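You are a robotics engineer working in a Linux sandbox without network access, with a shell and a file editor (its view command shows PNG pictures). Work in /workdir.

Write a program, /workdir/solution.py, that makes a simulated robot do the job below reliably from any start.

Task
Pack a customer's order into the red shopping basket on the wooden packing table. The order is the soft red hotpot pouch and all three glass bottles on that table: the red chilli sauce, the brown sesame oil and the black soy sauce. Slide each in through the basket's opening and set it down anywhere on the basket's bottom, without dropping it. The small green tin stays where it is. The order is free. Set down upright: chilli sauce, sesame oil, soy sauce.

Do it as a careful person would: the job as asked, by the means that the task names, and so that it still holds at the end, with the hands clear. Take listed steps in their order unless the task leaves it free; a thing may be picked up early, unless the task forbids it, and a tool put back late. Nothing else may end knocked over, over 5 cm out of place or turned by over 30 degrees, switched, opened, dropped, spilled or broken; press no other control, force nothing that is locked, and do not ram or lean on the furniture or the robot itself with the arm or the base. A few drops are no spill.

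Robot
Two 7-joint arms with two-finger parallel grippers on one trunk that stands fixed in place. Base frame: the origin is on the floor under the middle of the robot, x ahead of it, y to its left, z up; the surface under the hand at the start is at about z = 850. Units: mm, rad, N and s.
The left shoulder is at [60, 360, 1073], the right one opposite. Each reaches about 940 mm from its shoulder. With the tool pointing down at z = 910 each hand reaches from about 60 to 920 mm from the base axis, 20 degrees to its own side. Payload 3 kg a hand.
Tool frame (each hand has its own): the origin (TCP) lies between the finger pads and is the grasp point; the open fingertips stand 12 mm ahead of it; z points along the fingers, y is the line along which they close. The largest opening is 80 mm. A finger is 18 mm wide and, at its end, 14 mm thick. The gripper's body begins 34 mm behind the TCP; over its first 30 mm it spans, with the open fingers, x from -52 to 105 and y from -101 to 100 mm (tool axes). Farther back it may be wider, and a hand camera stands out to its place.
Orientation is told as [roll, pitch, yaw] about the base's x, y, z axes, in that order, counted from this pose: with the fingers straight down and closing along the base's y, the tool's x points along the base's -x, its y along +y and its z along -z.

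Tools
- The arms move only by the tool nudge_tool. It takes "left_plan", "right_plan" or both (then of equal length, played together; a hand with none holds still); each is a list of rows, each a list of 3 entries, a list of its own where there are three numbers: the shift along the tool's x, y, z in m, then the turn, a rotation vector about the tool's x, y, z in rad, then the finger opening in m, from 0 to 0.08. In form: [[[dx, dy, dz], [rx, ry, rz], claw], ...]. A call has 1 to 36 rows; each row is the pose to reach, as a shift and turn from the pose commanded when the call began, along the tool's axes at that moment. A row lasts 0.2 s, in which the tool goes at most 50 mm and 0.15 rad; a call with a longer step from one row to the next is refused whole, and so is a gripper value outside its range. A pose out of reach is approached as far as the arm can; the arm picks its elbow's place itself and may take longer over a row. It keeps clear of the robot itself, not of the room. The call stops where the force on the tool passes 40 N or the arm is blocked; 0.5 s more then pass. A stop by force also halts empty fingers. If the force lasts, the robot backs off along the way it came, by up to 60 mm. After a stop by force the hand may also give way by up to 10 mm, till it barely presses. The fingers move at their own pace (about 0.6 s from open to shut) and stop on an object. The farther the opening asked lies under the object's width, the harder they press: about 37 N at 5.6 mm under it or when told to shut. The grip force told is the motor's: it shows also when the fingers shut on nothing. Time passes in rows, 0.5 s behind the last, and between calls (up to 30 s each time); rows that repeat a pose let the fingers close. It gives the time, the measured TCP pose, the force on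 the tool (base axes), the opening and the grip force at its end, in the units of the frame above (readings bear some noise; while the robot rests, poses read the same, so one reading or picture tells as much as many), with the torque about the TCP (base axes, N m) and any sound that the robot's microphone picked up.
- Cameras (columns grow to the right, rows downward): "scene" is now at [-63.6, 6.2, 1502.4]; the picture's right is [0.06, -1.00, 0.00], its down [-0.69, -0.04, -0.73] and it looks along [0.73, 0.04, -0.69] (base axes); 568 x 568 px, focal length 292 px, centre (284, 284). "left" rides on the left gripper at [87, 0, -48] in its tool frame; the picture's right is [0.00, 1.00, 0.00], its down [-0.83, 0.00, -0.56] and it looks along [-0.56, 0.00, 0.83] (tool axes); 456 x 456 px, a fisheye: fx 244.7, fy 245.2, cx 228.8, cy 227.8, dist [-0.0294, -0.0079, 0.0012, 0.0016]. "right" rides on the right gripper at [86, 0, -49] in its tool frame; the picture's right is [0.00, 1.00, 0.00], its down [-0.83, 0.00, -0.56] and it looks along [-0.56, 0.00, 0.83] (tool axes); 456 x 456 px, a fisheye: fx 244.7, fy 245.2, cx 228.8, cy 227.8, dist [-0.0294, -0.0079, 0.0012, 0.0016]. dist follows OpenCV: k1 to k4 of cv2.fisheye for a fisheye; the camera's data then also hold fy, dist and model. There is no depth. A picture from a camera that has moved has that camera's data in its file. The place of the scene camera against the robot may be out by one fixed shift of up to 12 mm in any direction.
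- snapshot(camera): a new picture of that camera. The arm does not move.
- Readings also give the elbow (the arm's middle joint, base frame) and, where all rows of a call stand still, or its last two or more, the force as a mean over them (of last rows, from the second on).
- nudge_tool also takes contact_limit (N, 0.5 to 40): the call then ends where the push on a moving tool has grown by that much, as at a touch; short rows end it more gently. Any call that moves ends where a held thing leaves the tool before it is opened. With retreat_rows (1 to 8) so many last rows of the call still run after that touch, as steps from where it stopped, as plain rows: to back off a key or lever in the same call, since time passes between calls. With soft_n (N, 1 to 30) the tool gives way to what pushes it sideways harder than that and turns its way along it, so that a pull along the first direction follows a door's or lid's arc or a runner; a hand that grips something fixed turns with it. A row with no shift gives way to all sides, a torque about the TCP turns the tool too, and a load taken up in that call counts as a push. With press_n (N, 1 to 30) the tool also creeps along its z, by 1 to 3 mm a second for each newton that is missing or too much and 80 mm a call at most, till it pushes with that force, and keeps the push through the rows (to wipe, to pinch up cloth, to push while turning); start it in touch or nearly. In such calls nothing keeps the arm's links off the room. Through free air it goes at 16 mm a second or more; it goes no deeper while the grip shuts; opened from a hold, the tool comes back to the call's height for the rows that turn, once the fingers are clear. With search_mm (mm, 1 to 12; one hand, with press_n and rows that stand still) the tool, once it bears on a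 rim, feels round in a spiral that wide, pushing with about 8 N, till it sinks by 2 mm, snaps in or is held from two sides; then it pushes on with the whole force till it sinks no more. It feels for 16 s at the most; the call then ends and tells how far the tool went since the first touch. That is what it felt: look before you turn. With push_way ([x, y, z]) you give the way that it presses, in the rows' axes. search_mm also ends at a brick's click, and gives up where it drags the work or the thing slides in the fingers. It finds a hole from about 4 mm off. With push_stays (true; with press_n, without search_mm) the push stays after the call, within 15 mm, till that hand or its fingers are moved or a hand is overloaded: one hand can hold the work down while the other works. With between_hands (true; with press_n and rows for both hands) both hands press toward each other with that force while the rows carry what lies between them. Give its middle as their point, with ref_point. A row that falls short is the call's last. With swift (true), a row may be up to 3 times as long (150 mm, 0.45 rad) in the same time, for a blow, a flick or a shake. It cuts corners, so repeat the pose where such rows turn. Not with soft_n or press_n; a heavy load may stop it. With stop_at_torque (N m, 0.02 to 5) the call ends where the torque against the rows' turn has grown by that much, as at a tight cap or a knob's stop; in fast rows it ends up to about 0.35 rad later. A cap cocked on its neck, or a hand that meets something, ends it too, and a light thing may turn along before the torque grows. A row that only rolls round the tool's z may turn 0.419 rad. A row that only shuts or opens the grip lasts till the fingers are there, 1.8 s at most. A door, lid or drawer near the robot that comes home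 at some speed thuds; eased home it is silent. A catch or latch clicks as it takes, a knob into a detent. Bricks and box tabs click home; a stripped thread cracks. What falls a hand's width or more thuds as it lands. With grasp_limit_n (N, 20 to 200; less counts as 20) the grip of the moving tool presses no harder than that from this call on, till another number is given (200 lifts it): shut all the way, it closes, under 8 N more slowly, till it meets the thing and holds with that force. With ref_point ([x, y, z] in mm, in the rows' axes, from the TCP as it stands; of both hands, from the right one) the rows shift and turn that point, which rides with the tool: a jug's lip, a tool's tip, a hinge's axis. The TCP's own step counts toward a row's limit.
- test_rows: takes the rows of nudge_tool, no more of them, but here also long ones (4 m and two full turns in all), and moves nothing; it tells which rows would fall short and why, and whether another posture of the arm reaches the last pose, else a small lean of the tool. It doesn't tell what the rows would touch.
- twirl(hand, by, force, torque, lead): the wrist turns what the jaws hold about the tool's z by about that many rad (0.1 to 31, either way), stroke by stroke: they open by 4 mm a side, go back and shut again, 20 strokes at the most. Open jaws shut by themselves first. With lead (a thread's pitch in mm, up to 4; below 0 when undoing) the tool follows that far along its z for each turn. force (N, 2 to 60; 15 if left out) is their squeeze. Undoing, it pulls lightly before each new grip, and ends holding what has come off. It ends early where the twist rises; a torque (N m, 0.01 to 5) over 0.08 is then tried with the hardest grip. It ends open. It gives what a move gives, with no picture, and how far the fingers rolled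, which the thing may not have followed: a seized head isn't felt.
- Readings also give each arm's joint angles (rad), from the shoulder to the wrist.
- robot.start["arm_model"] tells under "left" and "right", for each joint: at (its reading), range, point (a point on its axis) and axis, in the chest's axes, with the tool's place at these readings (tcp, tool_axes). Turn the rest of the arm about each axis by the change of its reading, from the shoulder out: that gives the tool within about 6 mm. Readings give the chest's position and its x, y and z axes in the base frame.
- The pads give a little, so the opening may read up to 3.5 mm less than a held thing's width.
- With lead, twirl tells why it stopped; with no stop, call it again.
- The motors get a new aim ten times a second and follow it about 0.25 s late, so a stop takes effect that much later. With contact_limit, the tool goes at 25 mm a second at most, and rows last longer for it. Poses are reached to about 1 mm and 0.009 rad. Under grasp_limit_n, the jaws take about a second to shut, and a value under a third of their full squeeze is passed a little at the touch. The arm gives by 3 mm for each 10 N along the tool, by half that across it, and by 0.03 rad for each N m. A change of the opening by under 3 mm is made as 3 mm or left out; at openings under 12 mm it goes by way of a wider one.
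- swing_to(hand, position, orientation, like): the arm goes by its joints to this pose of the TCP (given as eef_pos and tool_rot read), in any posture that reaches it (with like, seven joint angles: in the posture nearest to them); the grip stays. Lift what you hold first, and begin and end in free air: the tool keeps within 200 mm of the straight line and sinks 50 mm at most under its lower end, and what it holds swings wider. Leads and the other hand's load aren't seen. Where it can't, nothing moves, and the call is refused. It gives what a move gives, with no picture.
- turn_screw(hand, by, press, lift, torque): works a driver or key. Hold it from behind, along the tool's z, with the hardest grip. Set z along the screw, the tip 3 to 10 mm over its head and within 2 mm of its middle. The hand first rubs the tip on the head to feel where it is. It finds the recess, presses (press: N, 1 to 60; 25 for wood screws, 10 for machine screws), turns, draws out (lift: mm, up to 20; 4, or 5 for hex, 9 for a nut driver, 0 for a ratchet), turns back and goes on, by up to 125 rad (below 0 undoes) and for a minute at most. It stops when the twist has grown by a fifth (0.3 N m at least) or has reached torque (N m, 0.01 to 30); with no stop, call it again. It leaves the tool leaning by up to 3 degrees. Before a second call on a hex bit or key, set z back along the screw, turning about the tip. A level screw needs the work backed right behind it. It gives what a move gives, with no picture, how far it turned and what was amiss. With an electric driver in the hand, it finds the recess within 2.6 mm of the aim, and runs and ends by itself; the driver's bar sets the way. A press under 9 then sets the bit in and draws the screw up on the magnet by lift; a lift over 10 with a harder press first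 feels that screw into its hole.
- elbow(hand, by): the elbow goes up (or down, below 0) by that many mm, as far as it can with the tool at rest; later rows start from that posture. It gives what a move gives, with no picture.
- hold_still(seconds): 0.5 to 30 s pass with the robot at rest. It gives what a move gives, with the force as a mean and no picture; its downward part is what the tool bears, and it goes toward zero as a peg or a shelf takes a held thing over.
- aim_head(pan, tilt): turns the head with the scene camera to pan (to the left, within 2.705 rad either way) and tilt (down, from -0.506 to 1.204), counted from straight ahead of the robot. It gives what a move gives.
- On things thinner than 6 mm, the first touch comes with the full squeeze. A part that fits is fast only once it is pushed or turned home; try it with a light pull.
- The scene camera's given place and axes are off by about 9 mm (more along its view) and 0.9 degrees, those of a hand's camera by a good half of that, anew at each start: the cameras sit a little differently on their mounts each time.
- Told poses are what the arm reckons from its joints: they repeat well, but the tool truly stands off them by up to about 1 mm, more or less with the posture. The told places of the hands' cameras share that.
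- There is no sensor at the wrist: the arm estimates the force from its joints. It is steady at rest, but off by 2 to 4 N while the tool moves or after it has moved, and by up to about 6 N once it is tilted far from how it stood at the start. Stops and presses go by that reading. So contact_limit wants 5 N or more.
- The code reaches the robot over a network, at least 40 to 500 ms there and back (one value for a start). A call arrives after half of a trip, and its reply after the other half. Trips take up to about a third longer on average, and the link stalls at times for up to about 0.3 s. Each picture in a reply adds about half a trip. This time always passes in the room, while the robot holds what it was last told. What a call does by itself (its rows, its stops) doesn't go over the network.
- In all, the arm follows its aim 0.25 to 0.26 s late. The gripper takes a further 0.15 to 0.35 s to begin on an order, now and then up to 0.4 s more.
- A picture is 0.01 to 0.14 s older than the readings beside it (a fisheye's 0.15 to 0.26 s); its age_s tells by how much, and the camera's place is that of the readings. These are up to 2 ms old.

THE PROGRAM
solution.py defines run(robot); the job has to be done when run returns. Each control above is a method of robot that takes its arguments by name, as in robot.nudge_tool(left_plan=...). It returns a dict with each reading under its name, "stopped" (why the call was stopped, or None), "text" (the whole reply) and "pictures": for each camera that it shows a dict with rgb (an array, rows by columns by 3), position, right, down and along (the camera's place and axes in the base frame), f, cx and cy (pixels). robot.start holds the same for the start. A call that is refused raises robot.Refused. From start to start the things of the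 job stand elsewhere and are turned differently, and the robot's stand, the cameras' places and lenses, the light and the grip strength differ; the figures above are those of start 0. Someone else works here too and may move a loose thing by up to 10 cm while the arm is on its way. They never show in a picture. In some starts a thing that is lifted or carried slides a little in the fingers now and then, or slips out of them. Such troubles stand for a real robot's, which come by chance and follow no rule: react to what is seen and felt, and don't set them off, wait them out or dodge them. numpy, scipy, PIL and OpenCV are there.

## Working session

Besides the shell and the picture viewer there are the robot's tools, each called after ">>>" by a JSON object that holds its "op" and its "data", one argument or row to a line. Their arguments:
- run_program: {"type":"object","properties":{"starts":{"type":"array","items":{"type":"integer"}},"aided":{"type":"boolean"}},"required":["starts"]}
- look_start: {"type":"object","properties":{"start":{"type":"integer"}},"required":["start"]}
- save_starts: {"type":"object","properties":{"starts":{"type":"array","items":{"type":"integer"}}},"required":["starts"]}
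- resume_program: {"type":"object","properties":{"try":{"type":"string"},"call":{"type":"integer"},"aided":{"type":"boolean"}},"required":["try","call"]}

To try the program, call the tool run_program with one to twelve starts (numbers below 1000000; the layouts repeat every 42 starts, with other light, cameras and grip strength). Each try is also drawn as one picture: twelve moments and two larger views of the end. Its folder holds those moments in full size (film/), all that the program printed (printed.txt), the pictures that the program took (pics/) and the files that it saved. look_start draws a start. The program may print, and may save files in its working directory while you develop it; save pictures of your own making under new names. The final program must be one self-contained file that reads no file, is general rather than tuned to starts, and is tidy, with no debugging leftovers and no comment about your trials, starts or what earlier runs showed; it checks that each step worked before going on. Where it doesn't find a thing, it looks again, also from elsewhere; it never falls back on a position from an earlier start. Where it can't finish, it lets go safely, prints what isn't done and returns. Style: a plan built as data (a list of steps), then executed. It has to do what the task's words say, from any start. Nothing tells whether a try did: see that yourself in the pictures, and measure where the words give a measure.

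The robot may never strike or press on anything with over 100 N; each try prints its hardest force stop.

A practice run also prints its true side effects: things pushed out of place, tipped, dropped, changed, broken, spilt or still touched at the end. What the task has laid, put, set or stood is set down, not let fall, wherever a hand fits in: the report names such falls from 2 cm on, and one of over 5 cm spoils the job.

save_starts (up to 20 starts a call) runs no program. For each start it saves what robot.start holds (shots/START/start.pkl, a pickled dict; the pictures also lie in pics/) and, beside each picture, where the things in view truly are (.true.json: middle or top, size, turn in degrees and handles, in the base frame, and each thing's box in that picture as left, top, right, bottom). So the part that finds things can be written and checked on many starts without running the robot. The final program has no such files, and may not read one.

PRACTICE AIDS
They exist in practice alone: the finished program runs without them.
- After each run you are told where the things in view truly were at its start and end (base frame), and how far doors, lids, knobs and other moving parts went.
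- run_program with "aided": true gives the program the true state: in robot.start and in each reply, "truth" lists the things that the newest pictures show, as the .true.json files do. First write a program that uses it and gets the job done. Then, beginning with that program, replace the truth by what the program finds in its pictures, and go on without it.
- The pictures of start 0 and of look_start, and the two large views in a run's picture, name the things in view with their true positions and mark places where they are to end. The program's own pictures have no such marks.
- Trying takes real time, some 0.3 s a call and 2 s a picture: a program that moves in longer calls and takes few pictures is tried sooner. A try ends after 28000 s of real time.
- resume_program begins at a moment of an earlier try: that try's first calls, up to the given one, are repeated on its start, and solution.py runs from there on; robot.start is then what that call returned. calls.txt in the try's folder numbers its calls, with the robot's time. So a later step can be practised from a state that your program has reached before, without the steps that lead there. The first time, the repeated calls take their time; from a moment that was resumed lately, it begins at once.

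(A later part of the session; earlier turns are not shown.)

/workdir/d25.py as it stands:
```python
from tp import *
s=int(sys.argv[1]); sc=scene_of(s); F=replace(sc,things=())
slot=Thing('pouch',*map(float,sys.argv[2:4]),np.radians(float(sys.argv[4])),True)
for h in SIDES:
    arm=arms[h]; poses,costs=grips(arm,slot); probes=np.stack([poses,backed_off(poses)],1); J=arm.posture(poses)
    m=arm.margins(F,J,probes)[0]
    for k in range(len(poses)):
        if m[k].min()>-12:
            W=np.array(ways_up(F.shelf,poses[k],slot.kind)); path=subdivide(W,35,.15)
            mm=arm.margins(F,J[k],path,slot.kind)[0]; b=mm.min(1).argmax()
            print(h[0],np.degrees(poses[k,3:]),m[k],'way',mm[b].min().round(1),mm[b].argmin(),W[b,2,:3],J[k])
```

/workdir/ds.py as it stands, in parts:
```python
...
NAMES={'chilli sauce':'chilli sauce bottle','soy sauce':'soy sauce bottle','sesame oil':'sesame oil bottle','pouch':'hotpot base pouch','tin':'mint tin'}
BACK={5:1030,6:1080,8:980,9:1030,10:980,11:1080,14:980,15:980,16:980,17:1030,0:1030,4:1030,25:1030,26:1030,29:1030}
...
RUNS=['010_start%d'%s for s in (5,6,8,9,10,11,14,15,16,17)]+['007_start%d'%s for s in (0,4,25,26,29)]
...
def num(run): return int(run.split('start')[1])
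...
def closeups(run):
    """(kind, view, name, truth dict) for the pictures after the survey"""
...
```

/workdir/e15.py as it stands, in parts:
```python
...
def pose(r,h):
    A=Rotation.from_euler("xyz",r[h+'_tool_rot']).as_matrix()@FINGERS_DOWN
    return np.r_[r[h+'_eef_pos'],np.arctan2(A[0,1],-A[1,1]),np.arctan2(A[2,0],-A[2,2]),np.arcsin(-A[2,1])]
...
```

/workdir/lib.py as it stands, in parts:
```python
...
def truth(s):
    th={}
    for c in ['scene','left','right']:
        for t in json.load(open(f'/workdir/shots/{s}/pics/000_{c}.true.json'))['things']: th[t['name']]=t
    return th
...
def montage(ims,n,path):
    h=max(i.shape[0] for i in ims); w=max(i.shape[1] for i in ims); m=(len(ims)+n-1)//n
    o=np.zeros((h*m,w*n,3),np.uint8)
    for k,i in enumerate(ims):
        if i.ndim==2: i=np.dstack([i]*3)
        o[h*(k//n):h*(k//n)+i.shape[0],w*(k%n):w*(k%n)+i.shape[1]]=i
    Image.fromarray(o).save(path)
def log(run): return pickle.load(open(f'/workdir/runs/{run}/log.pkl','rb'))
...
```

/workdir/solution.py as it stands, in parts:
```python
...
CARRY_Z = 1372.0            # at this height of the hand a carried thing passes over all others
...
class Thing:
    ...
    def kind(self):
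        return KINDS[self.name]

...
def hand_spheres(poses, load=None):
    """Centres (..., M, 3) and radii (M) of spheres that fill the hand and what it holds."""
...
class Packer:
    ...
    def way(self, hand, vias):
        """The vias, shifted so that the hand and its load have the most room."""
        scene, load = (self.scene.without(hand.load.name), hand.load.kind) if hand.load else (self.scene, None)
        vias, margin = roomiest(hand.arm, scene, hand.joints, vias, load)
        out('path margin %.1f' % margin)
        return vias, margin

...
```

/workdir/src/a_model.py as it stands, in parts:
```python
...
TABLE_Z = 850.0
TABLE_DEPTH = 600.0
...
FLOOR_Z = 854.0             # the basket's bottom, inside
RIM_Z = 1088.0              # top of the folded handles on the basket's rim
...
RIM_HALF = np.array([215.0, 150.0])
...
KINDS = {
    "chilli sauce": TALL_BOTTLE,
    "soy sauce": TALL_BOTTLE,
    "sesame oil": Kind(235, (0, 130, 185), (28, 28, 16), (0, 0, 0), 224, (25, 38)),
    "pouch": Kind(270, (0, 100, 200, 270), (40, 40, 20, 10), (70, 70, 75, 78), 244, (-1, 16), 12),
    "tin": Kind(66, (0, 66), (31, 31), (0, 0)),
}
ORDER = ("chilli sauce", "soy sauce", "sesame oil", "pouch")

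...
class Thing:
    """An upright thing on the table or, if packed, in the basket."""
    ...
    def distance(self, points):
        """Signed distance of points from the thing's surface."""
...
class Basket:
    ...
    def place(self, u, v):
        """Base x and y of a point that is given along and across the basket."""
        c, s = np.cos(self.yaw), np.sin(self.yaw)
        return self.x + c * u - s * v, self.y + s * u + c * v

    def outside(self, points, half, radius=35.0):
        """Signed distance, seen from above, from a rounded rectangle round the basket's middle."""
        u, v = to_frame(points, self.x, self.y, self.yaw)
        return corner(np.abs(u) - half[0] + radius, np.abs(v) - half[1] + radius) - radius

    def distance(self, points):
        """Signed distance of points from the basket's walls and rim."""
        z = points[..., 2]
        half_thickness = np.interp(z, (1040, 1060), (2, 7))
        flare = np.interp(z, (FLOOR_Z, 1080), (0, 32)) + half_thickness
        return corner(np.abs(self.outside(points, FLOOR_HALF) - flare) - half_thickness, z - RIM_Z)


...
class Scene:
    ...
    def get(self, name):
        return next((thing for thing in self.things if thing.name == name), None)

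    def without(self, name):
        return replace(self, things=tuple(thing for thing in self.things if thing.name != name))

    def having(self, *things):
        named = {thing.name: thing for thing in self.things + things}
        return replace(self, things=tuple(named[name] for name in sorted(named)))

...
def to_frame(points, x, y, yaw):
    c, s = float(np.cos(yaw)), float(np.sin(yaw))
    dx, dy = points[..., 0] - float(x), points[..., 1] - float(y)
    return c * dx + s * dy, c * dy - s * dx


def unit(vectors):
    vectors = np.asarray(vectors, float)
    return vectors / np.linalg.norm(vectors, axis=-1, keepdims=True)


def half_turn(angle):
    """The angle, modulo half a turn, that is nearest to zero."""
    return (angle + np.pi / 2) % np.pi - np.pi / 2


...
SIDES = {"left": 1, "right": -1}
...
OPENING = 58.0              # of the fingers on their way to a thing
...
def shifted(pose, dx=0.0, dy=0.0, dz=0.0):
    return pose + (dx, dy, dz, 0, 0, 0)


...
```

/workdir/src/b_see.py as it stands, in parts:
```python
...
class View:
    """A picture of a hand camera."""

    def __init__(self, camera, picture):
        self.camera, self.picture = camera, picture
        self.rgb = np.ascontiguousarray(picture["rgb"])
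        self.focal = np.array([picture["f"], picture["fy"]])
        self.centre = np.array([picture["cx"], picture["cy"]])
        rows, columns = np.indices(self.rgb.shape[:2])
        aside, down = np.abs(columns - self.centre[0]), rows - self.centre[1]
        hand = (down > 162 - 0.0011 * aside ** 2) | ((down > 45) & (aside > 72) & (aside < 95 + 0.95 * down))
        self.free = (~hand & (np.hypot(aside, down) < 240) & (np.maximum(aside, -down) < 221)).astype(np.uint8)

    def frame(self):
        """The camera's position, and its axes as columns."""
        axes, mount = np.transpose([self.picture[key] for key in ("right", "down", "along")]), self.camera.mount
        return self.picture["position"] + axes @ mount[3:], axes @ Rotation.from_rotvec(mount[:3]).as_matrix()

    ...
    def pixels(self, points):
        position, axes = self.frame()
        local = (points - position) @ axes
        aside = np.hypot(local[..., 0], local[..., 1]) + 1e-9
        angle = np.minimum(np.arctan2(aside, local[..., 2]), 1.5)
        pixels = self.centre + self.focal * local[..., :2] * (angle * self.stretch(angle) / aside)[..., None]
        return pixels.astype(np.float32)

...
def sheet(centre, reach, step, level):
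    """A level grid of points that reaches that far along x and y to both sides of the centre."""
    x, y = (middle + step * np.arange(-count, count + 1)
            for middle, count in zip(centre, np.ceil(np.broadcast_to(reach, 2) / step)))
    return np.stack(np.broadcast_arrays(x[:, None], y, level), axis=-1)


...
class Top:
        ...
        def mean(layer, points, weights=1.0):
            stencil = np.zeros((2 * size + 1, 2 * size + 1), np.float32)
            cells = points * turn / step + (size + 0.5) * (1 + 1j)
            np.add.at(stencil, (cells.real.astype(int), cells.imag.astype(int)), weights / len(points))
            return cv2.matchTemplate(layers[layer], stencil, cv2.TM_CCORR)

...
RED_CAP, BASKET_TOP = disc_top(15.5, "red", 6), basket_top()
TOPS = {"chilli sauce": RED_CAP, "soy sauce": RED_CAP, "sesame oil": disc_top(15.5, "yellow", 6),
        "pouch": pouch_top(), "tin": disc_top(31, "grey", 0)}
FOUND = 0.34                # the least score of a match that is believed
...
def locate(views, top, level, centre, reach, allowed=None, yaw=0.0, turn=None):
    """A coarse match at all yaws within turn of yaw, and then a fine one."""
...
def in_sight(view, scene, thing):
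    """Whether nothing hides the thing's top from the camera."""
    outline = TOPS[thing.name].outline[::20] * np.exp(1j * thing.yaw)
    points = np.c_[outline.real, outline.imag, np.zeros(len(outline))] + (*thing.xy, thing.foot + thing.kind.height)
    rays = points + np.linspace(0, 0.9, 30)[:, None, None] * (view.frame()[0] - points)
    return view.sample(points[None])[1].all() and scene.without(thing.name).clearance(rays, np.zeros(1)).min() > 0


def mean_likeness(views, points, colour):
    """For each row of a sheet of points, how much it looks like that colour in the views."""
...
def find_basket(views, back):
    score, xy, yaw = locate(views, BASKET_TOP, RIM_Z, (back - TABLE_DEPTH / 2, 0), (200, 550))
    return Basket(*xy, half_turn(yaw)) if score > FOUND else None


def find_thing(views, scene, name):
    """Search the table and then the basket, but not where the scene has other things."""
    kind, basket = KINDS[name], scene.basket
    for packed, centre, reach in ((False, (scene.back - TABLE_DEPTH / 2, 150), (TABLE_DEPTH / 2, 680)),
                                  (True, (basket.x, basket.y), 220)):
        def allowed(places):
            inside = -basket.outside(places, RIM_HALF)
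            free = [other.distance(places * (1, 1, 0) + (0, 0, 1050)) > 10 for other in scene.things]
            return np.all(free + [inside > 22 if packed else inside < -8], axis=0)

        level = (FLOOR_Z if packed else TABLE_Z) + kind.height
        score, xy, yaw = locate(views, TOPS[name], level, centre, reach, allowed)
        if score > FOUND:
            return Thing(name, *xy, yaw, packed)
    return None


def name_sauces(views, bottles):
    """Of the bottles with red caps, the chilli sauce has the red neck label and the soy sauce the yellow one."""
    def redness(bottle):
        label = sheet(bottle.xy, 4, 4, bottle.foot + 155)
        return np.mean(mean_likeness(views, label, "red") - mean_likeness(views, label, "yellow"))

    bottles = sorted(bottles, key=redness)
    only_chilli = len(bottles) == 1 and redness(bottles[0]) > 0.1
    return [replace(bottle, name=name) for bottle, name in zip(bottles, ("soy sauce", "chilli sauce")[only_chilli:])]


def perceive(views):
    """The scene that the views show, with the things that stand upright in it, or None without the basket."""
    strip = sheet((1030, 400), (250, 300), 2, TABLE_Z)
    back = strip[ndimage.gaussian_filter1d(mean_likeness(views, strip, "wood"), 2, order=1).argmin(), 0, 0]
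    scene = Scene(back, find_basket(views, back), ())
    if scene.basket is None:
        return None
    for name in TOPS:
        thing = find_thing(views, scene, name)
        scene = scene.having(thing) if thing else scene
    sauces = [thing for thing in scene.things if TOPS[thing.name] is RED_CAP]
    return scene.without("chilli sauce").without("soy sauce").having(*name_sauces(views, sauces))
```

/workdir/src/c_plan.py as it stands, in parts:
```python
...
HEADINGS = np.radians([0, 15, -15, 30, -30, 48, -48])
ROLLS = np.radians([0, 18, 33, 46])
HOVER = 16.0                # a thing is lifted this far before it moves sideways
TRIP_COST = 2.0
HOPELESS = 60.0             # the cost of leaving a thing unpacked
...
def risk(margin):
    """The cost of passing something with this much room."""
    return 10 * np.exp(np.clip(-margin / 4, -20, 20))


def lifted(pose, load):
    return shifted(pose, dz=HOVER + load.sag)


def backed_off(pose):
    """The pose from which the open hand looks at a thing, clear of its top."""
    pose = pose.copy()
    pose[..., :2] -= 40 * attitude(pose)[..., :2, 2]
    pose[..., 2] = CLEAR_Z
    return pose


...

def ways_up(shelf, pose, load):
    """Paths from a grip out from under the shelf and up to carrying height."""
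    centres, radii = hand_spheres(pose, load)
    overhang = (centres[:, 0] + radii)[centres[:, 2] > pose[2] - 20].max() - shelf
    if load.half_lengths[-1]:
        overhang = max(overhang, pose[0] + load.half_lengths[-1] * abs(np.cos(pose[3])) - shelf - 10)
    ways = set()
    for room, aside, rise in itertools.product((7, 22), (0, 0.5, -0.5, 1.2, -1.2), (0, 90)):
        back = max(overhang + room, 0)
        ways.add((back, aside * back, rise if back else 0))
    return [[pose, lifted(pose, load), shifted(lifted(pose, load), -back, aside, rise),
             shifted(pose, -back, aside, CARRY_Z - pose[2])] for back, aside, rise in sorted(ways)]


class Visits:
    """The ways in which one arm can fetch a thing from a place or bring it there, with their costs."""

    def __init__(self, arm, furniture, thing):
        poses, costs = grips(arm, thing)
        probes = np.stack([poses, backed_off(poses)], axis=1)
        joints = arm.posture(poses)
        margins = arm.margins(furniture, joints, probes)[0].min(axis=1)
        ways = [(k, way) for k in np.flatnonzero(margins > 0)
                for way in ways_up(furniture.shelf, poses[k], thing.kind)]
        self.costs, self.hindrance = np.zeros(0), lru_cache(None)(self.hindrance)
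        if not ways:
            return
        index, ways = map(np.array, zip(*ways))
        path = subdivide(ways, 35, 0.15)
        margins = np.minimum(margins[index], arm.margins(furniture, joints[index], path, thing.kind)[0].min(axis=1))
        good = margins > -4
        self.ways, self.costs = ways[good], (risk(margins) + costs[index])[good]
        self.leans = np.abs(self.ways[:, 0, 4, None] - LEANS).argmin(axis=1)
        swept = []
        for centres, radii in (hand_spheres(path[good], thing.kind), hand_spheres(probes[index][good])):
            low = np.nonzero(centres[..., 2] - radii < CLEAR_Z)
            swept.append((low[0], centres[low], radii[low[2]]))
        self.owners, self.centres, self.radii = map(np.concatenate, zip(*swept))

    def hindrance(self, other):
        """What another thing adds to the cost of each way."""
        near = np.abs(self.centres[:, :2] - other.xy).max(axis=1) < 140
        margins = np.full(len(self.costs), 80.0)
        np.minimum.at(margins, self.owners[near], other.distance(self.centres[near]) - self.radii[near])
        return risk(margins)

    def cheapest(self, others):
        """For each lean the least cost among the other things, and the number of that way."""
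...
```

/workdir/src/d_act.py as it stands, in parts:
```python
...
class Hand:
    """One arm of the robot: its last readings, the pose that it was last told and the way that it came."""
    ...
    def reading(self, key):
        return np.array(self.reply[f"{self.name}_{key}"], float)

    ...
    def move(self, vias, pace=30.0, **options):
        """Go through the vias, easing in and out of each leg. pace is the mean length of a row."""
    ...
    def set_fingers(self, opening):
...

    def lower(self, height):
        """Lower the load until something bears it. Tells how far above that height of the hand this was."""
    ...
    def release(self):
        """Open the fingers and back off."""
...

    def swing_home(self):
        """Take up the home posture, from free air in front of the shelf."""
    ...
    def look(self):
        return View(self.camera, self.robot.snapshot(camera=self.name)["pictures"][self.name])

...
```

```bash
cd /workdir && cp solution.py good_012.py && cat > src/x_exp.py <<'E'

def run(robot):
    hands={h:Hand(robot,h) for h in SIDES}
    for h in hands.values():
        p=h.pose; h.opening=OPENING; h.move([np.r_[p[0]-10,p[1],1270,p[3:]],np.r_[480,SIDES[h.name]*330,1330,p[3:]]])
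    for h in hands.values(): h.swing_home()
    h=hands['left']; P=lambda:robot.truth['hotpot base pouch']; x0,y0=P()['centre'][:2]; lean=np.radians(32)
    hands['right'].move([np.array([600,-300,1250,np.radians(-90),np.radians(-50),0])*0+np.array([560,-330,1250,np.radians(80),np.radians(50),0])])
    h.move([np.array([x0-80,y0,1250,0,lean,0])]); h.look()
    c=P()['centre']
    g=np.array([c[0],c[1],1094,0,lean,0]); h.move([backed_off(g)]); h.move([g],12)
    h.set_fingers(0); h.load=Thing('pouch',*c[:2])
    up=np.array([x0-90,y0-60,1230,0,lean,0]); h.move([shifted(g,dz=40)],6)
    for dl,r in [(0,0),(20,0),(28,0),(0,0),(-20,0),(0,0),(0,-46),(0,-60),(0,0)]:
        h.move([up+np.radians([0,0,0,0,dl,r])],22); hands['right'].look(); robot.snapshot(camera='scene')
        print(dl,r,(np.array(P()['centre'])-h.reading('eef_pos')).round(),{k:v for k,v in P().items() if k in ('yaw','tilt','size')},h.reading('finger_gap'))
    h.move([shifted(g,dz=40)]); print(h.lower(1094)); h.release(); h.look(); print(P())
E
cat src/a_model.py src/b_see.py src/c_plan.py src/d_act.py src/x_exp.py src/dev_log.py > solution.py; python3 -c "
from lib import *
for s in (21,2):
    print({k[:8]:v['centre'][:2] for k,v in truth(s).items()})"
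```

```text
{'chilli s': [533.0, 297.0], 'sesame o': [459.0, 536.0], 'hotpot b': [750.0, 229.0], 'soy sauc': [675.0, 491.0], 'shopping': [869.0, -262.0], 'mint tin': [570.0, 529.0], 'packing ': [596.0, -171.0]}Traceback (most recent call last):
  File "<string>", line 4, in <module>
    print({k[:8]:v['centre'][:2] for k,v in truth(s).items()})
                 ~^^^^^^^^^^
KeyError: 'centre'
```

>>> {"op": "run_program", "data": {
  "starts": [21],
  "aided": true
}}

```text
start 21: the program ran to its end; ended at 77 s after 45 calls; force stops 0; side effects: none; picture: runs/013_start21/film.png
truly, at the start (base frame, mm): chilli sauce bottle middle [533.0, 297.0, 975.0], turned -179.0 degrees; sesame oil bottle middle [459.0, 536.0, 968.0], turned -89.0 degrees; hotpot base pouch middle [750.0, 229.0, 985.0], turned 0.0 degrees; soy sauce bottle middle [675.0, 491.0, 975.0], turned 16.0 degrees; shopping basket left handle middle [578.0, -120.0, 1084.0], turned to 90.0 degrees (shut 90.0, open -12.0); shopping basket middle [723.0, -192.0, 965.0], turned -26.0 degrees; mint tin middle [570.0, 529.0, 883.0], turned 0.0 degrees; shopping basket right handle middle [869.0, -262.0, 1084.0], turned to 90.0 degrees (shut 90.0, open -12.0); packing table third bay top drawer middle [596.0, -171.0, 706.0], slid to 0.0 (shut 0.0, open 336.0)
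truly, at the end (base frame, mm): chilli sauce bottle middle [533.0, 297.0, 975.0], turned -179.0 degrees; basket top [723.0, -192.0, 854.0], turned -26.0 degrees; sesame oil bottle middle [459.0, 536.0, 968.0], turned -89.0 degrees; hotpot base pouch middle [762.0, 236.0, 984.0]; soy sauce bottle middle [675.0, 491.0, 975.0], turned 16.0 degrees; shopping basket left handle middle [578.0, -120.0, 1084.0], turned to 90.0 degrees (shut 90.0, open -12.0); shopping basket middle [723.0, -192.0, 965.0], turned -26.0 degrees; shopping basket right handle middle [869.0, -262.0, 1084.0], turned to 90.0 degrees (shut 90.0, open -12.0); small noodle carton middle [900.0, 310.0, 1470.0], turned -86.0 degrees; small dark soy carton middle [900.0, -250.0, 1470.0], turned -91.0 degrees; small vinegar carton middle [900.0, 30.0, 1470.0], turned -91.0 degrees; mint tin middle [570.0, 529.0, 883.0], turned 0.0 degrees
truly, parts that move: shopping basket left handle turns from 90 (shut) to -12 (open) degrees: 90 at the start, 90 to 90 on the way, 90 at the end; shopping basket right handle turns from 90 (shut) to -12 (open) degrees: 90 at the start, 90 to 90 on the way, 90 at the end; packing table third bay top drawer slides from 0 (shut) to 336 (open) mm: 0 at the start, 0 to 0 on the way, 0 at the end
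0 0 [   3.   -2. -110.] {} 1.4
20 0 [  18.   -2. -110.] {} 1.4
28 0 [  23.   -2. -109.] {} 1.4
0 0 [  -0.   -2. -111.] {} 1.4
-20 0 [   2.   -1. -113.] {} 1.4
0 0 [   2.   -1. -112.] {} 1.2
0 -46 [  -0.  -15. -108.] {} 1.0
0 -60 [   1.  -15. -103.] {} 1.0
0 0 [   5.   -0. -108.] {} 1.0
-4.599999999999909
{'name': 'hotpot base pouch', 'centre': [762.0, 235.0, 984.0], 'corners': [[838.0, 247.0, 1119.0], [711.0, 263.0, 949.0], [686.0, 221.0, 851.0], [814.0, 201.0, 935.0]], 'top_z': 1119.0}
```

```bash
cd /workdir && python3 - <<'E'
from lib import *
st,l=log('013_start21')
P=[r['pictures']['right']['rgb'] for n,k,r in l if n=='snapshot' and k['camera']=='right']
S=[r['pictures']['scene']['rgb'] for n,k,r in l if n=='snapshot' and k['camera']=='scene']
montage([p[0:300,60:400] for p in P[:8]]+[cv2.resize(s[60:330,80:386],(340,300)) for s in S[:8]],4,'v/a.png')
E
```

```text
(no output)
```

View /workdir/v/a.png

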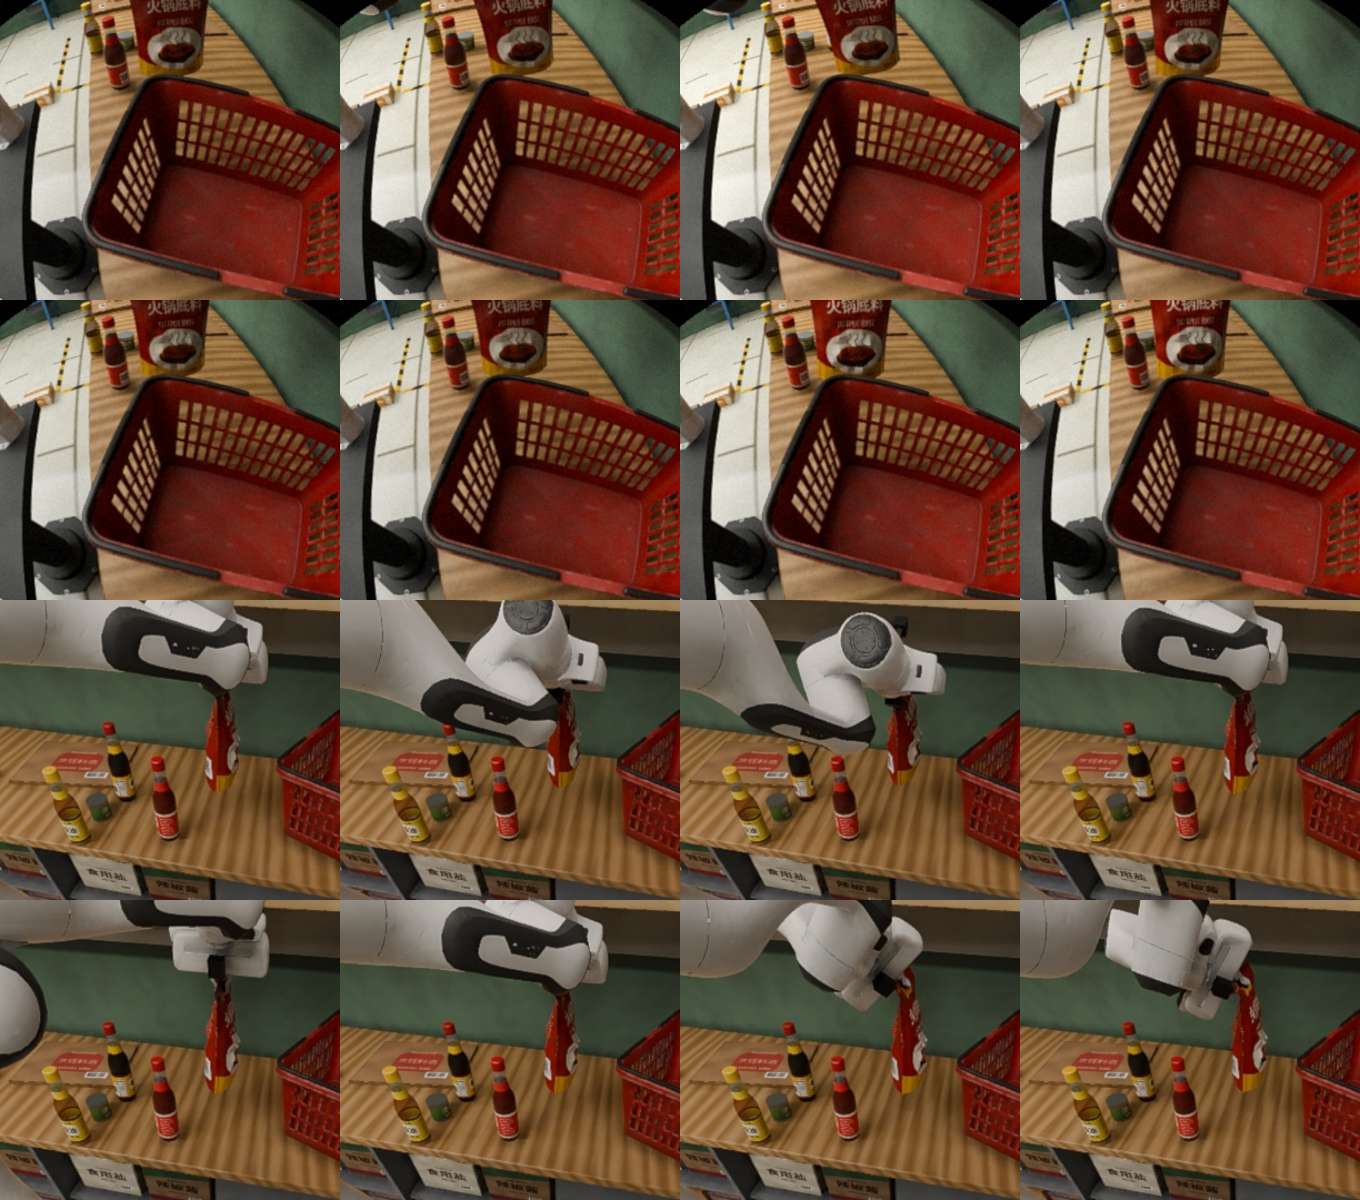

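```bash
cd /workdir && cp good_012.py solution.py && python3 - <<'E'
import re
p='src/c_plan.py'; s=open(p).read()
old=s[s.index('def ways_up('):s.index('class Visits:')]
new='''def ways_up(shelf, pose, load):
    """Paths from a grip out from under the shelf and up to carrying height.

    A soft load hangs straight down, so a hand that is turned across may roll further to pass the shelf's edge.
    """
    across = load.sag and abs(np.sin(pose[3])) > 0.6
    ways = []
    for roll in (pose[5], -np.sign(np.sin(pose[3])) * STEEP_ROLL)[:2 if across else 1]:
        rolled = np.r_[pose[:5], roll]
        centres, radii = hand_spheres(rolled, load)
        overhang = (centres[:, 0] + radii)[centres[:, 2] > pose[2] - 20].max() - shelf
        if load.sag:
            overhang = max(overhang, pose[0] + load.half_lengths[-1] * abs(np.cos(pose[3])) - shelf - 10)
        backs = {max(overhang + room, 0) for room in (7, 22)}
        shifts = {(-back, aside * back, rise if back or roll != pose[5] else 0)
                  for back in backs for aside in (0, 0.5, -0.5, 1.2, -1.2) for rise in (0, 90)}
        ways += [[pose, lifted(pose, load), shifted(lifted(rolled, load), dx, dy, dz),
                  shifted(rolled, dx, dy, CARRY_Z - pose[2])] for dx, dy, dz in sorted(shifts)]
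    return ways


'''
s=s.replace(old,new)
s=s.replace("ROLLS = np.radians([0, 18, 33, 46])\n","ROLLS = np.radians([0, 18, 33, 46])\nSTEEP_ROLL = np.radians(56)\n")
s=s.replace('''        self.costs, self.hindrance = np.zeros(0), lru_cache(None)(self.hindrance)
''','''        self.kind, self.costs, self.hindrance = thing.kind, np.zeros(0), lru_cache(None)(self.hindrance)
''')
s=s.replace('''        self.ways, self.costs = ways[good], (risk(margins) + costs[index])[good]
''','''        costs = risk(margins) + costs[index] + 3 * (ways[:, -1, 5] - ways[:, 0, 5]) ** 2
        self.ways, self.costs = ways[good], costs[good]
''')
s=s.replace('''        """What another thing adds to the cost of each way."""''','''        """What another thing adds to the cost of each way. The soft pouch strays more and is given more room."""''')
s=s.replace('''        return risk(margins)

    def cheapest''','''        return risk(margins) + (0.3 if self.kind.sag or other.kind.sag else 0.05) * risk(margins / 4)

    def cheapest''')
open(p,'w').write(s)
E
python3 d25.py 25 758 -250 90; (python3 tp.py 25 0 1 2 3 4 5 6 7 8 9 10 11 12 13 > p0.txt &  python3 tp.py 14 15 16 17 18 19 21 22 23 24 26 27 28 29 > p1.txt; wait); cat p0.txt p1.txt
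```

```text
r [-90.   5.  18.] [11.82 24.36] way 7.0 8 [ 736.8  -275.44 1216.  ] [-0.2   0.35  0.44  1.65 -0.37  0.91 -1.17]
r [-90.  20.  18.] [ 7.27 24.47] way 7.0 8 [ 732.84 -262.58 1216.  ] [-0.22  0.42  0.56  1.56 -0.73  1.12 -0.93]
r [-90.  28.  18.] [ 3.81 24.36] way 5.2 6 [ 729.82 -264.09 1216.  ] [-0.22  0.48  0.65  1.5  -0.9   1.27 -0.84]
r [-90.  36.  18.] [-0.3  24.23] way 1.7 6 [ 726.24 -265.88 1216.  ] [-0.22  0.56  0.73  1.44 -1.07  1.44 -0.78]
r [-90.  44.  18.] [-4.96 24.22] way -2.4 6 [ 722.17 -267.91 1216.  ] [-0.21  0.65  0.82  1.38 -1.24  1.62 -0.73]
r [-90.  51.   0.] [19.7  -6.84] way -6.3 7 [ 718.27 -269.86 1216.  ] [-0.01  0.86  0.76  1.01 -1.3   1.96 -1.06]
r [-90.  51.  18.] [-9.44 23.87] way -6.3 6 [ 718.27 -269.86 1216.  ] [-0.2   0.74  0.89  1.32 -1.4   1.77 -0.72]
r [-90.  57.   0.] [15.42 13.88] way -9.9 7 [ 714.72 -271.64 1216.  ] [ 0.    0.9   0.8   0.99 -1.44  2.03 -1.07]
25 cost 24.2 6s R chi l51 h29>-32 (861,-130) | L ses l44 h3>-27 (861,-50) | L pou* l44 h-0>0 (530,170) | R pou l20 h0>-90 r18>18 (758,-250) | L soy l44 h3>-31 (749,-50)
0 cost 20.2 8s L chi* l28 h-10>-27 (640,70) | R chi l36 h37>9 (843,-240) | L ses* l20 h5>-27 (640,70) | R ses l28 h37>-9 (778,-287) | L soy* l28 h1>-34 (640,-30) | R soy l28 h30>14 (712,-196) | L pou* l28 h88>0 r-33>0 (640,-30) | R pou l28 h-0>-9 (639,-319)
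1 cost 10.9 8s R chi l36 h49>5 (733,-300) | L soy l44 h4>-37 (756,-165) | L ses l28 h28>-35 (643,-52) | L pou l44 h0>-45 (598,-153)
2 cost 11.2 8s R pou l36 h2>-14 r18>0 (700,-368) | L soy l44 h2>-48 (609,-239) | R chi l20 h44>4 (504,-328) | L ses l28 h25>-51 (531,-220)
3 cost 14.2 8s L soy l44 h7>-51 (783,-172) | R chi l44 h23>10 (748,-244) | L pou* l28 h0>-0 (530,70) | R pou l28 h0>-26 (631,-356) | L ses l36 h74>-53 (682,-123)
4 cost 17.8 8s R chi l28 h32>-4 (761,-411) | L ses* l28 h-12>-27 (640,70) | R ses l28 h37>-13 (743,-333) | L pou l57 h1>-32 (658,-217) | L soy* l51 h-7>-27 (640,70) | R soy l28 h37>-7 (651,-437)
5 cost 12.5 10s R chi l28 h44>12 (776,-209) | L soy l44 h-13>-49 (786,-130) | R pou l36 h1>-7 r33>0 (702,-353) | L ses l36 h48>-53 (675,-116)
6 cost 13.3 8s L ses l36 h17>-30 (791,-54) | L soy l36 h3>-26 (760,19) | L chi l28 h-13>-33 (657,-24) | L pou* l44 h-2>0 r0>-18 (580,170) | R pou l28 h0>-22 r18>0 (791,-198)
7 cost 16.1 9s R chi l28 h39>15 (755,-175) | L pou* l28 h88>0 r-18>0 (640,-30) | R pou l28 h-0>-32 (748,-395) | L ses* l28 h17>-40 (530,-30) | R ses l20 h20>-22 (663,-279) | L soy l44 h-1>-44 (645,-201)
8 cost 13.0 9s R chi l36 h13>8 (772,-260) | R ses l20 h57>4 (730,-128) | R pou l36 h0>8 r18>0 (648,-331) | L soy* l28 h-3>-43 (480,-30) | R soy l36 h38>-15 (682,-192)
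9 cost 12.5 8s R chi l28 h26>7 (528,-305) | R pou l28 h-0>-39 (744,-338) | R soy l36 h50>-5 (619,-408) | R ses l20 h29>-37 (540,-416)
10 cost 10.4 8s R ses l28 h53>-5 (748,-238) | R chi l44 h60>7 (685,-288) | R pou l28 h0>-52 (531,-337) | L soy l36 h-7>-39 (679,-150)
11 cost 13.6 8s R ses l44 h52>-46 (858,-336) | R pou l36 h0>-7 r18>0 (831,-229) | L chi* l28 h-13>-37 (580,-30) | R chi l28 h32>5 (620,-307) | L soy l44 h3>-44 (634,-196)
12 cost 16.2 8s R chi l28 h37>4 (585,-325) | R pou l57 h2>-44 r18>0 (787,-197) | L ses* l28 h20>-27 (640,70) | R ses l28 h37>1 (721,-346) | L soy* l36 h-8>-32 (530,70) | R soy l20 h42>-4 (666,-403)
13 cost 12.6 8s R chi l20 h45>3 (572,-335) | L pou l44 h91>-22 r-33>-18 (746,-201) | R ses l20 h51>-32 (602,-201) | L soy l36 h-7>-37 (529,-232)
14 cost 10.6 12s R ses l36 h55>26 (734,-36) | L chi l28 h-3>-25 (752,42) | L pou l44 h89>-13 (645,-171) | L soy l28 h9>-27 (642,68)
15 cost 9.5 6s R chi l36 h45>17 (663,-176) | R ses l44 h56>10 (646,-255) | R pou l36 h0>-12 (560,-392) | L soy l28 h1>-46 (553,-153)
16 cost 12.8 8s R ses l51 h63>2 (822,-330) | R chi l28 h36>-5 (758,-422) | L soy l44 h5>-58 (691,-238) | R pou l28 h0>-35 (600,-300)
17 cost 11.7 6s R soy l44 h38>5 (639,-314) | R chi l28 h48>7 (501,-308) | L ses l36 h-7>-66 (550,-245) | L pou l51 h-0>-38 (688,-160)
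18 cost 11.9 6s R soy l28 h49>4 (694,-312) | R chi l36 h36>-20 (776,-423) | R pou l28 h0>1 (576,-417) | R ses l20 h34>-43 (534,-315)
19 cost 9.7 7s R chi l28 h47>13 (667,-225) | R pou l36 h0>-1 (608,-376) | L ses l28 h2>-45 (556,-143) | L soy l36 h-1>-50 (555,-223)
21 cost 11.5 7s R chi l44 h54>5 (806,-295) | L soy l44 h12>-36 (784,-159) | L ses l28 h54>-38 (640,-89) | L pou l44 h-0>-26 (630,-199)
22 cost 11.5 11s R ses l20 h51>12 (697,-228) | R chi l28 h46>11 (564,-265) | L pou l28 h-0>25 r0>-18 (689,-85) | R soy l44 h44>5 (670,-303)
23 cost 10.2 7s R pou l28 h0>-26 r18>0 (707,-331) | L soy l36 h6>-58 (645,-186) | L ses l28 h10>-45 (573,-151) | R chi l20 h55>13 (524,-252)
24 cost 11.1 6s R pou l44 h0>-8 r18>0 (572,-365) | L soy l36 h23>-50 (538,-207) | R chi l28 h52>20 (660,-143) | L ses l20 h-3>-45 (549,-127)
26 cost 9.5 9s R soy l36 h40>-23 (746,-455) | R ses l44 h46>-49 (746,-375) | R chi l28 h27>-24 (634,-455) | R pou l28 h0>0 (690,-223)
27 cost 13.2 10s L pou l44 h-1>-13 r0>-33 (715,-242) | L ses l44 h-3>-47 (804,-107) | L soy l36 h21>-27 (822,-29) | R chi l36 h43>29 (712,-3)
28 cost 11.7 9s R chi l28 h43>9 (805,-241) | R ses l28 h48>3 (786,-319) | R pou l28 h-0>-14 (695,-453) | L soy* l44 h-2>-4 (640,-30) | R soy l28 h30>13 (697,-214)
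29 cost 9.5 8s L soy l44 h9>-26 (827,-15) | L chi l36 h-10>-20 (807,95) | L ses l20 h20>-23 (729,81) | L pou l28 h0>-35 (608,3)
```

```bash
cd /workdir && cat > e16.py <<'E'
from ds import *
rng=np.random.default_rng(0); res={}
for run in RUNS[:10][int(sys.argv[1])::2]:
    for i,kind,v,near,th in closeups(run):
        if kind=='home': continue
        b=th['shopping basket']; B=Basket(*b['centre'][:2],np.radians(b['yaw']))
        T=tuple(Thing(n,*th[t]['centre'][:2],np.radians(th[t].get('yaw',0)) if n=='pouch' else 0.,bool(B.outside(np.array(th[t]['centre'],float),RIM_HALF)<0)) for n,t in NAMES.items() if t in th)
        sc=Scene(BACK[num(run)],B,T)
        if kind=='held': sc=sc.without(near)
        for t in sc.things:
            if t.name==near or t.name=='pouch': continue
            d=np.linalg.norm(v.frame()[0]-np.r_[t.xy,t.foot+t.kind.height])
            for true in (1,0,0,0):
                o=rng.normal(size=2)*2 if true else rng.uniform(25,100)*unit(rng.normal(size=2))
                g=replace(t,x=t.x+o[0],y=t.y+o[1])
                if not in_sight(v,sc,g): continue
                s,xy,_=locate([v],TOPS[t.name],t.foot+t.kind.height,g.xy,8)
                res.setdefault((kind,t.name[:3],true),[]).append((s,d))
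                if true and s<.4: print(run,i,kind,near,t.name,t.packed,'%.2f d%.0f'%(s,d))
for k in sorted(res): print(k,len(res[k]),np.percentile(np.array(res[k])[:,0],[0,10,50,90,100]),'over',(np.array(res[k])[:,0]>.34).mean().round(2))
E
(python3 e16.py 0 > p0.txt & python3 e16.py 1 > p1.txt; wait); cat p0.txt p1.txt
```

```text
010_start10 86 held pouch tin False 0.33 d953
('close', 'chi', 0) 29 [0.   0.   0.24 0.36 0.39] over 0.17
('close', 'chi', 1) 10 [0.73 0.73 0.82 0.89 0.92] over 1.0
('close', 'ses', 0) 19 [0.   0.   0.   0.36 0.68] over 0.11
('close', 'ses', 1) 5 [0.82 0.83 0.86 0.91 0.94] over 1.0
('close', 'soy', 0) 24 [0.   0.   0.21 0.32 0.45] over 0.08
('close', 'soy', 1) 9 [0.67 0.73 0.77 0.9  0.94] over 1.0
('close', 'tin', 0) 33 [0.   0.   0.   0.04 0.15] over 0.0
('close', 'tin', 1) 13 [0.64 0.7  0.78 0.87 0.87] over 1.0
('held', 'chi', 0) 35 [0.   0.09 0.26 0.41 0.53] over 0.29
('held', 'chi', 1) 11 [0.53 0.7  0.76 0.8  0.8 ] over 1.0
('held', 'ses', 0) 23 [0.   0.   0.   0.02 0.26] over 0.0
('held', 'ses', 1) 7 [0.76 0.8  0.86 0.88 0.9 ] over 1.0
('held', 'soy', 0) 24 [0.   0.08 0.2  0.33 0.42] over 0.08
('held', 'soy', 1) 8 [0.55 0.58 0.69 0.75 0.75] over 1.0
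('held', 'tin', 0) 10 [ 0.    0.   -0.    0.01  0.02] over 0.0
('held', 'tin', 1) 3 [0.33 0.34 0.4  0.47 0.49] over 0.67
010_start9 87 held sesame oil chilli sauce True 0.29 d348
010_start9 110 held soy sauce chilli sauce True 0.33 d354
010_start11 65 held pouch sesame oil True 0.04 d397
010_start15 40 held chilli sauce sesame oil False 0.34 d598
('close', 'chi', 0) 14 [0.   0.   0.23 0.34 0.39] over 0.07
('close', 'chi', 1) 6 [0.68 0.69 0.75 0.84 0.87] over 1.0
('close', 'ses', 0) 21 [0.   0.   0.   0.13 0.45] over 0.1
('close', 'ses', 1) 11 [0.42 0.52 0.9  0.91 0.91] over 1.0
('close', 'soy', 0) 23 [0.   0.   0.05 0.4  0.45] over 0.3
('close', 'soy', 1) 8 [0.64 0.72 0.85 0.9  0.91] over 1.0
('close', 'tin', 0) 39 [0.   0.   0.   0.13 0.25] over 0.0
('close', 'tin', 1) 13 [0.74 0.78 0.8  0.85 0.87] over 1.0
('held', 'chi', 0) 26 [0.   0.   0.21 0.33 0.45] over 0.08
('held', 'chi', 1) 9 [0.29 0.32 0.66 0.73 0.75] over 0.78
('held', 'ses', 0) 32 [0.   0.   0.   0.43 0.63] over 0.12
('held', 'ses', 1) 11 [0.04 0.34 0.83 0.88 0.89] over 0.82
('held', 'soy', 0) 19 [0.   0.   0.09 0.38 0.45] over 0.21
('held', 'soy', 1) 8 [0.59 0.64 0.71 0.77 0.78] over 1.0
('held', 'tin', 0) 15 [0.   0.   0.   0.01 0.05] over 0.0
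('held', 'tin', 1) 4 [0.55 0.55 0.57 0.61 0.62] over 1.0
```

```bash
cd /workdir && python3 - <<'E'
from ds import *
ims=[]
for run,j,name in (('010_start9',87,'chilli sauce'),('010_start9',110,'chilli sauce'),('010_start11',65,'sesame oil'),('010_start15',40,'sesame oil')):
    for i,kind,v,near,th in closeups(run):
        if i==j:
            c=th[NAMES[name]]['centre']; px=v.pixels(np.array([c[0],c[1],c[2]+KINDS[name].height/2])); im=v.rgb.copy(); cv2.circle(im,tuple(px.astype(int)),20,(0,255,0),1); ims.append(im)
montage(ims,2,'v/a.png')
E
```

```text
(no output)
```

View /workdir/v/a.png

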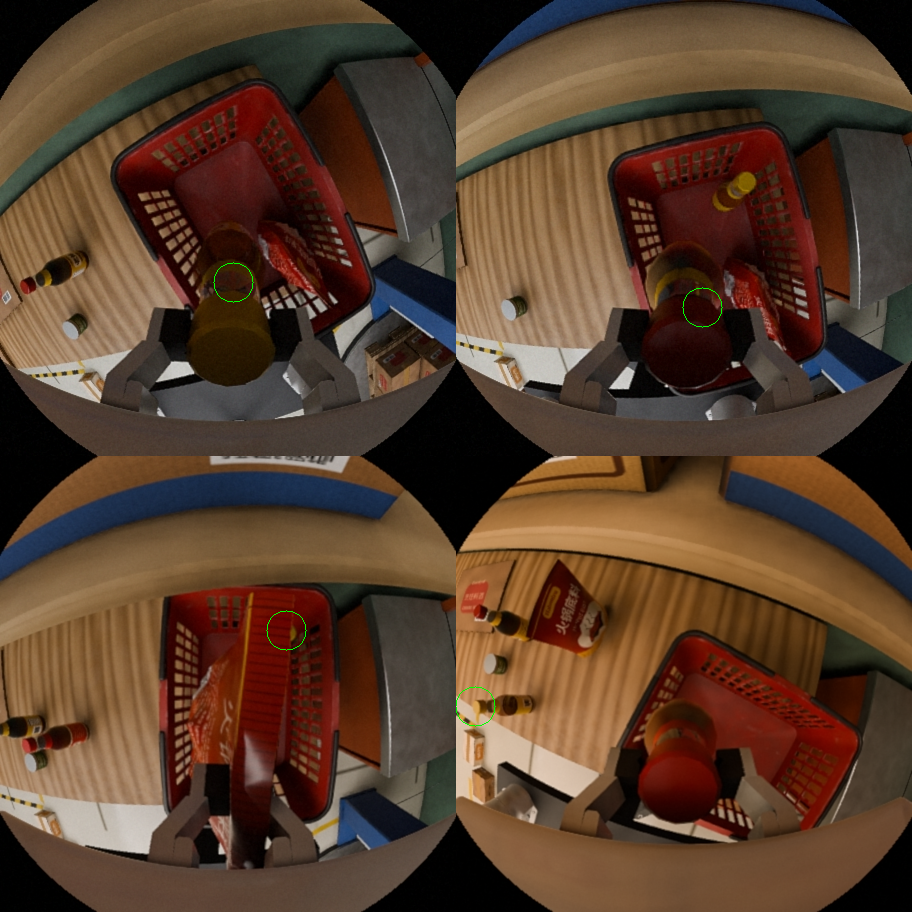

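```bash
cd /workdir && python3 - <<'E'
p='src/b_see.py'; s=open(p).read()
s=s.replace('''    """A picture of a hand camera."""

    def __init__(self, camera, picture):''','''    """A picture of a hand camera. The hand, and the load if it has one, hide parts of it."""

    def __init__(self, camera, picture, loaded=False):''')
s=s.replace('''        self.free = (~hand''','''        hand |= loaded & (aside < 62)
        self.free = (~hand''')
old=s[s.index('def find_thing('):s.index('def name_sauces(')]
new='''def find_thing(views, scene, name):
    """Search the table and, for a bottle, then the basket, but not where the scene has other things."""
    kind, basket = KINDS[name], scene.basket
    areas = [(False, (scene.back - TABLE_DEPTH / 2, 150), (TABLE_DEPTH / 2, 680)), (True, (basket.x, basket.y), 220)]
    for packed, centre, reach in areas[:2 if name in BOTTLES else 1]:
        def allowed(places):
            inside = -basket.outside(places, RIM_HALF)
            free = [other.distance(places * (1, 1, 0) + (0, 0, 1050)) > 10 for other in scene.things]
            return np.all(free + [inside > 22 if packed else inside < -8], axis=0)

        level = (FLOOR_Z if packed else TABLE_Z) + kind.height
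        score, xy, yaw = locate(views, TOPS[name], level, centre, reach, allowed)
        if score > FOUND:
            return Thing(name, *xy, yaw, packed)
    return None


'''
s=s.replace(old,new)
old=s[s.index('def perceive('):]
new='''def perceive(views, earlier=None):
    """The scene that the views show, with the things that stand upright in it, or None without the basket.

    A pouch that has been packed is hard to tell from the red basket. It is taken to stay where it is in the basket.
    """
    strip = sheet((1030, 400), (250, 300), 2, TABLE_Z)
    back = strip[ndimage.gaussian_filter1d(mean_likeness(views, strip, "wood"), 2, order=1).argmin(), 0, 0]
    scene = Scene(back, find_basket(views, back), ())
    if scene.basket is None:
        return None
    pouch = earlier and earlier.get("pouch")
    if pouch and pouch.packed:
        scene = scene.having(earlier.basket.shift(pouch, scene.basket))
    for name in TOPS:
        thing = scene.get(name) or find_thing(views, scene, name)
        scene = scene.having(thing) if thing else scene
    sauces = [thing for thing in scene.things if TOPS[thing.name] is RED_CAP]
    return scene.without("chilli sauce").without("soy sauce").having(*name_sauces(views, sauces))
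'''
s=s.replace(old,new)
open(p,'w').write(s)

p='src/a_model.py'; s=open(p).read()
s=s.replace('''ORDER = ("chilli sauce", "soy sauce", "sesame oil", "pouch")''','''BOTTLES = ("chilli sauce", "soy sauce", "sesame oil")
ORDER = (*BOTTLES, "pouch")''')
s=s.replace('''    def outside(self, points''','''    def shift(self, thing, moved):
        """Where a thing in this basket stands once the basket has been moved."""
        turn = half_turn(moved.yaw - self.yaw)
        x, y = replace(moved, yaw=self.yaw + turn).place(*to_frame(thing.xy, self.x, self.y, self.yaw))
        return replace(thing, x=x, y=y, yaw=thing.yaw + turn)

    def outside(self, points''')
open(p,'w').write(s)

p='src/d_act.py'; s=open(p).read()
s=s.replace('''        return View(self.camera, self.robot.snapshot(camera=self.name)["pictures"][self.name])''','''        return View(self.camera, self.robot.snapshot(camera=self.name)["pictures"][self.name], bool(self.load))''')
open(p,'w').write(s)
E
cat > e17.py <<'E'
from ds import *
rng=np.random.default_rng(0); res={}; BS=[]
for run in RUNS[:10][int(sys.argv[1])::2]:
    for i,kind,v,near,th in closeups(run):
        if kind!='held' or v.frame()[0][2]<1300: continue
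        b=th['shopping basket']; B=Basket(*b['centre'][:2],np.radians(b['yaw']))
        o=rng.uniform(0,100)*unit(rng.normal(size=2)); dy=rng.uniform(-.2,.2); row=[]
        for loaded in (False,True):
            w=View(v.camera,v.picture,loaded)
            s,xy,yaw=locate([w],BASKET_TOP,RIM_Z,np.array([B.x,B.y])+o,120,yaw=B.yaw+dy,turn=.4)
            row+=[s,np.hypot(*xy-(B.x,B.y))+150*abs(yaw-B.yaw)]
        print(run,i,near,np.array(row))
E
(python3 e17.py 0 > p0.txt & python3 e17.py 1 > p1.txt; wait); cat p0.txt p1.txt | awk '{print $NF, $0}' | sort -n | cut -d' ' -f2- | tail -45
```

```text
010_start17 108 pouch [0.53 4.78 0.19 2.6 ]
010_start9 41 chilli sauce [0.52 1.48 0.16 1.8 ]
010_start14 42 soy sauce [0.65 1.83 0.76 0.85]
010_start8 130 pouch [0.52 4.07 0.56 1.11]
010_start5 119 sesame oil [0.58 1.17 0.66 1.17]
010_start8 106 sesame oil [0.62 5.2  0.71 1.46]
010_start14 85 chilli sauce [0.63 1.56 0.73 1.56]
010_start14 108 pouch [0.66 3.02 0.53 1.63]
010_start6 42 pouch [0.48 3.08 0.22 1.74]
010_start8 40 chilli sauce [0.51 4.44 0.59 1.88]
010_start16 41 chilli sauce [0.57 2.62 0.6  2.02]
010_start16 86 sesame oil [0.63 1.6  0.69 2.08]
010_start8 85 soy sauce [0.59 5.27 0.66 2.36]
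010_start6 78 sesame oil [0.6  2.62 0.61 2.43]
010_start16 109 pouch [0.61 2.36 0.61 2.58]
010_start15 108 soy sauce [0.59 3.73 0.68 2.59]
010_start6 126 chilli sauce [0.63 2.72 0.68 2.74]
010_start11 107 chilli sauce [0.61 2.86 0.68 2.78]
010_start9 87 sesame oil [0.55 2.94 0.4  2.94]
010_start10 107 soy sauce [0.58 3.33 0.4  3.63]
010_start6 102 soy sauce [0.58 1.92 0.57 3.81]
010_start17 85 sesame oil [0.64 4.25 0.62 3.97]
010_start14 64 sesame oil [0.52 3.53 0.59 4.13]
010_start5 40 chilli sauce [0.64 4.78 0.74 4.19]
010_start15 40 chilli sauce [0.58 2.4  0.11 4.25]
010_start17 63 chilli sauce [0.6  3.34 0.7  4.25]
010_start8 64 soy sauce [0.69 4.45 0.61 4.45]
010_start17 42 soy sauce [0.63 4.37 0.17 4.56]
010_start10 63 chilli sauce [0.54 4.18 0.11 4.61]
010_start5 62 soy sauce [0.54 1.89 0.61 4.81]
010_start15 84 pouch [0.53 4.78 0.26 4.82]
010_start9 110 soy sauce [0.56 3.04 0.13 5.07]
010_start11 129 soy sauce [0.57 4.63 0.59 5.08]
010_start10 86 pouch [0.55 5.12 0.65 5.35]
010_start10 40 sesame oil [0.48 7.24 0.49 6.07]
010_start11 86 chilli sauce [0.66 1.78 0.52 6.69]
010_start9 64 pouch [0.59 4.58 0.43 7.04]
010_start11 65 pouch [ 0.46 12.03  0.19 14.06]
010_start16 63 soy sauce [ 0.5   3.52  0.34 16.65]
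010_start5 85 pouch [  0.54   3.5    0.13 119.24]
010_start11 41 sesame oil [  0.64   3.3    0.15 125.61]
010_start15 61 sesame oil [  0.33   2.49   0.04 143.51]
```

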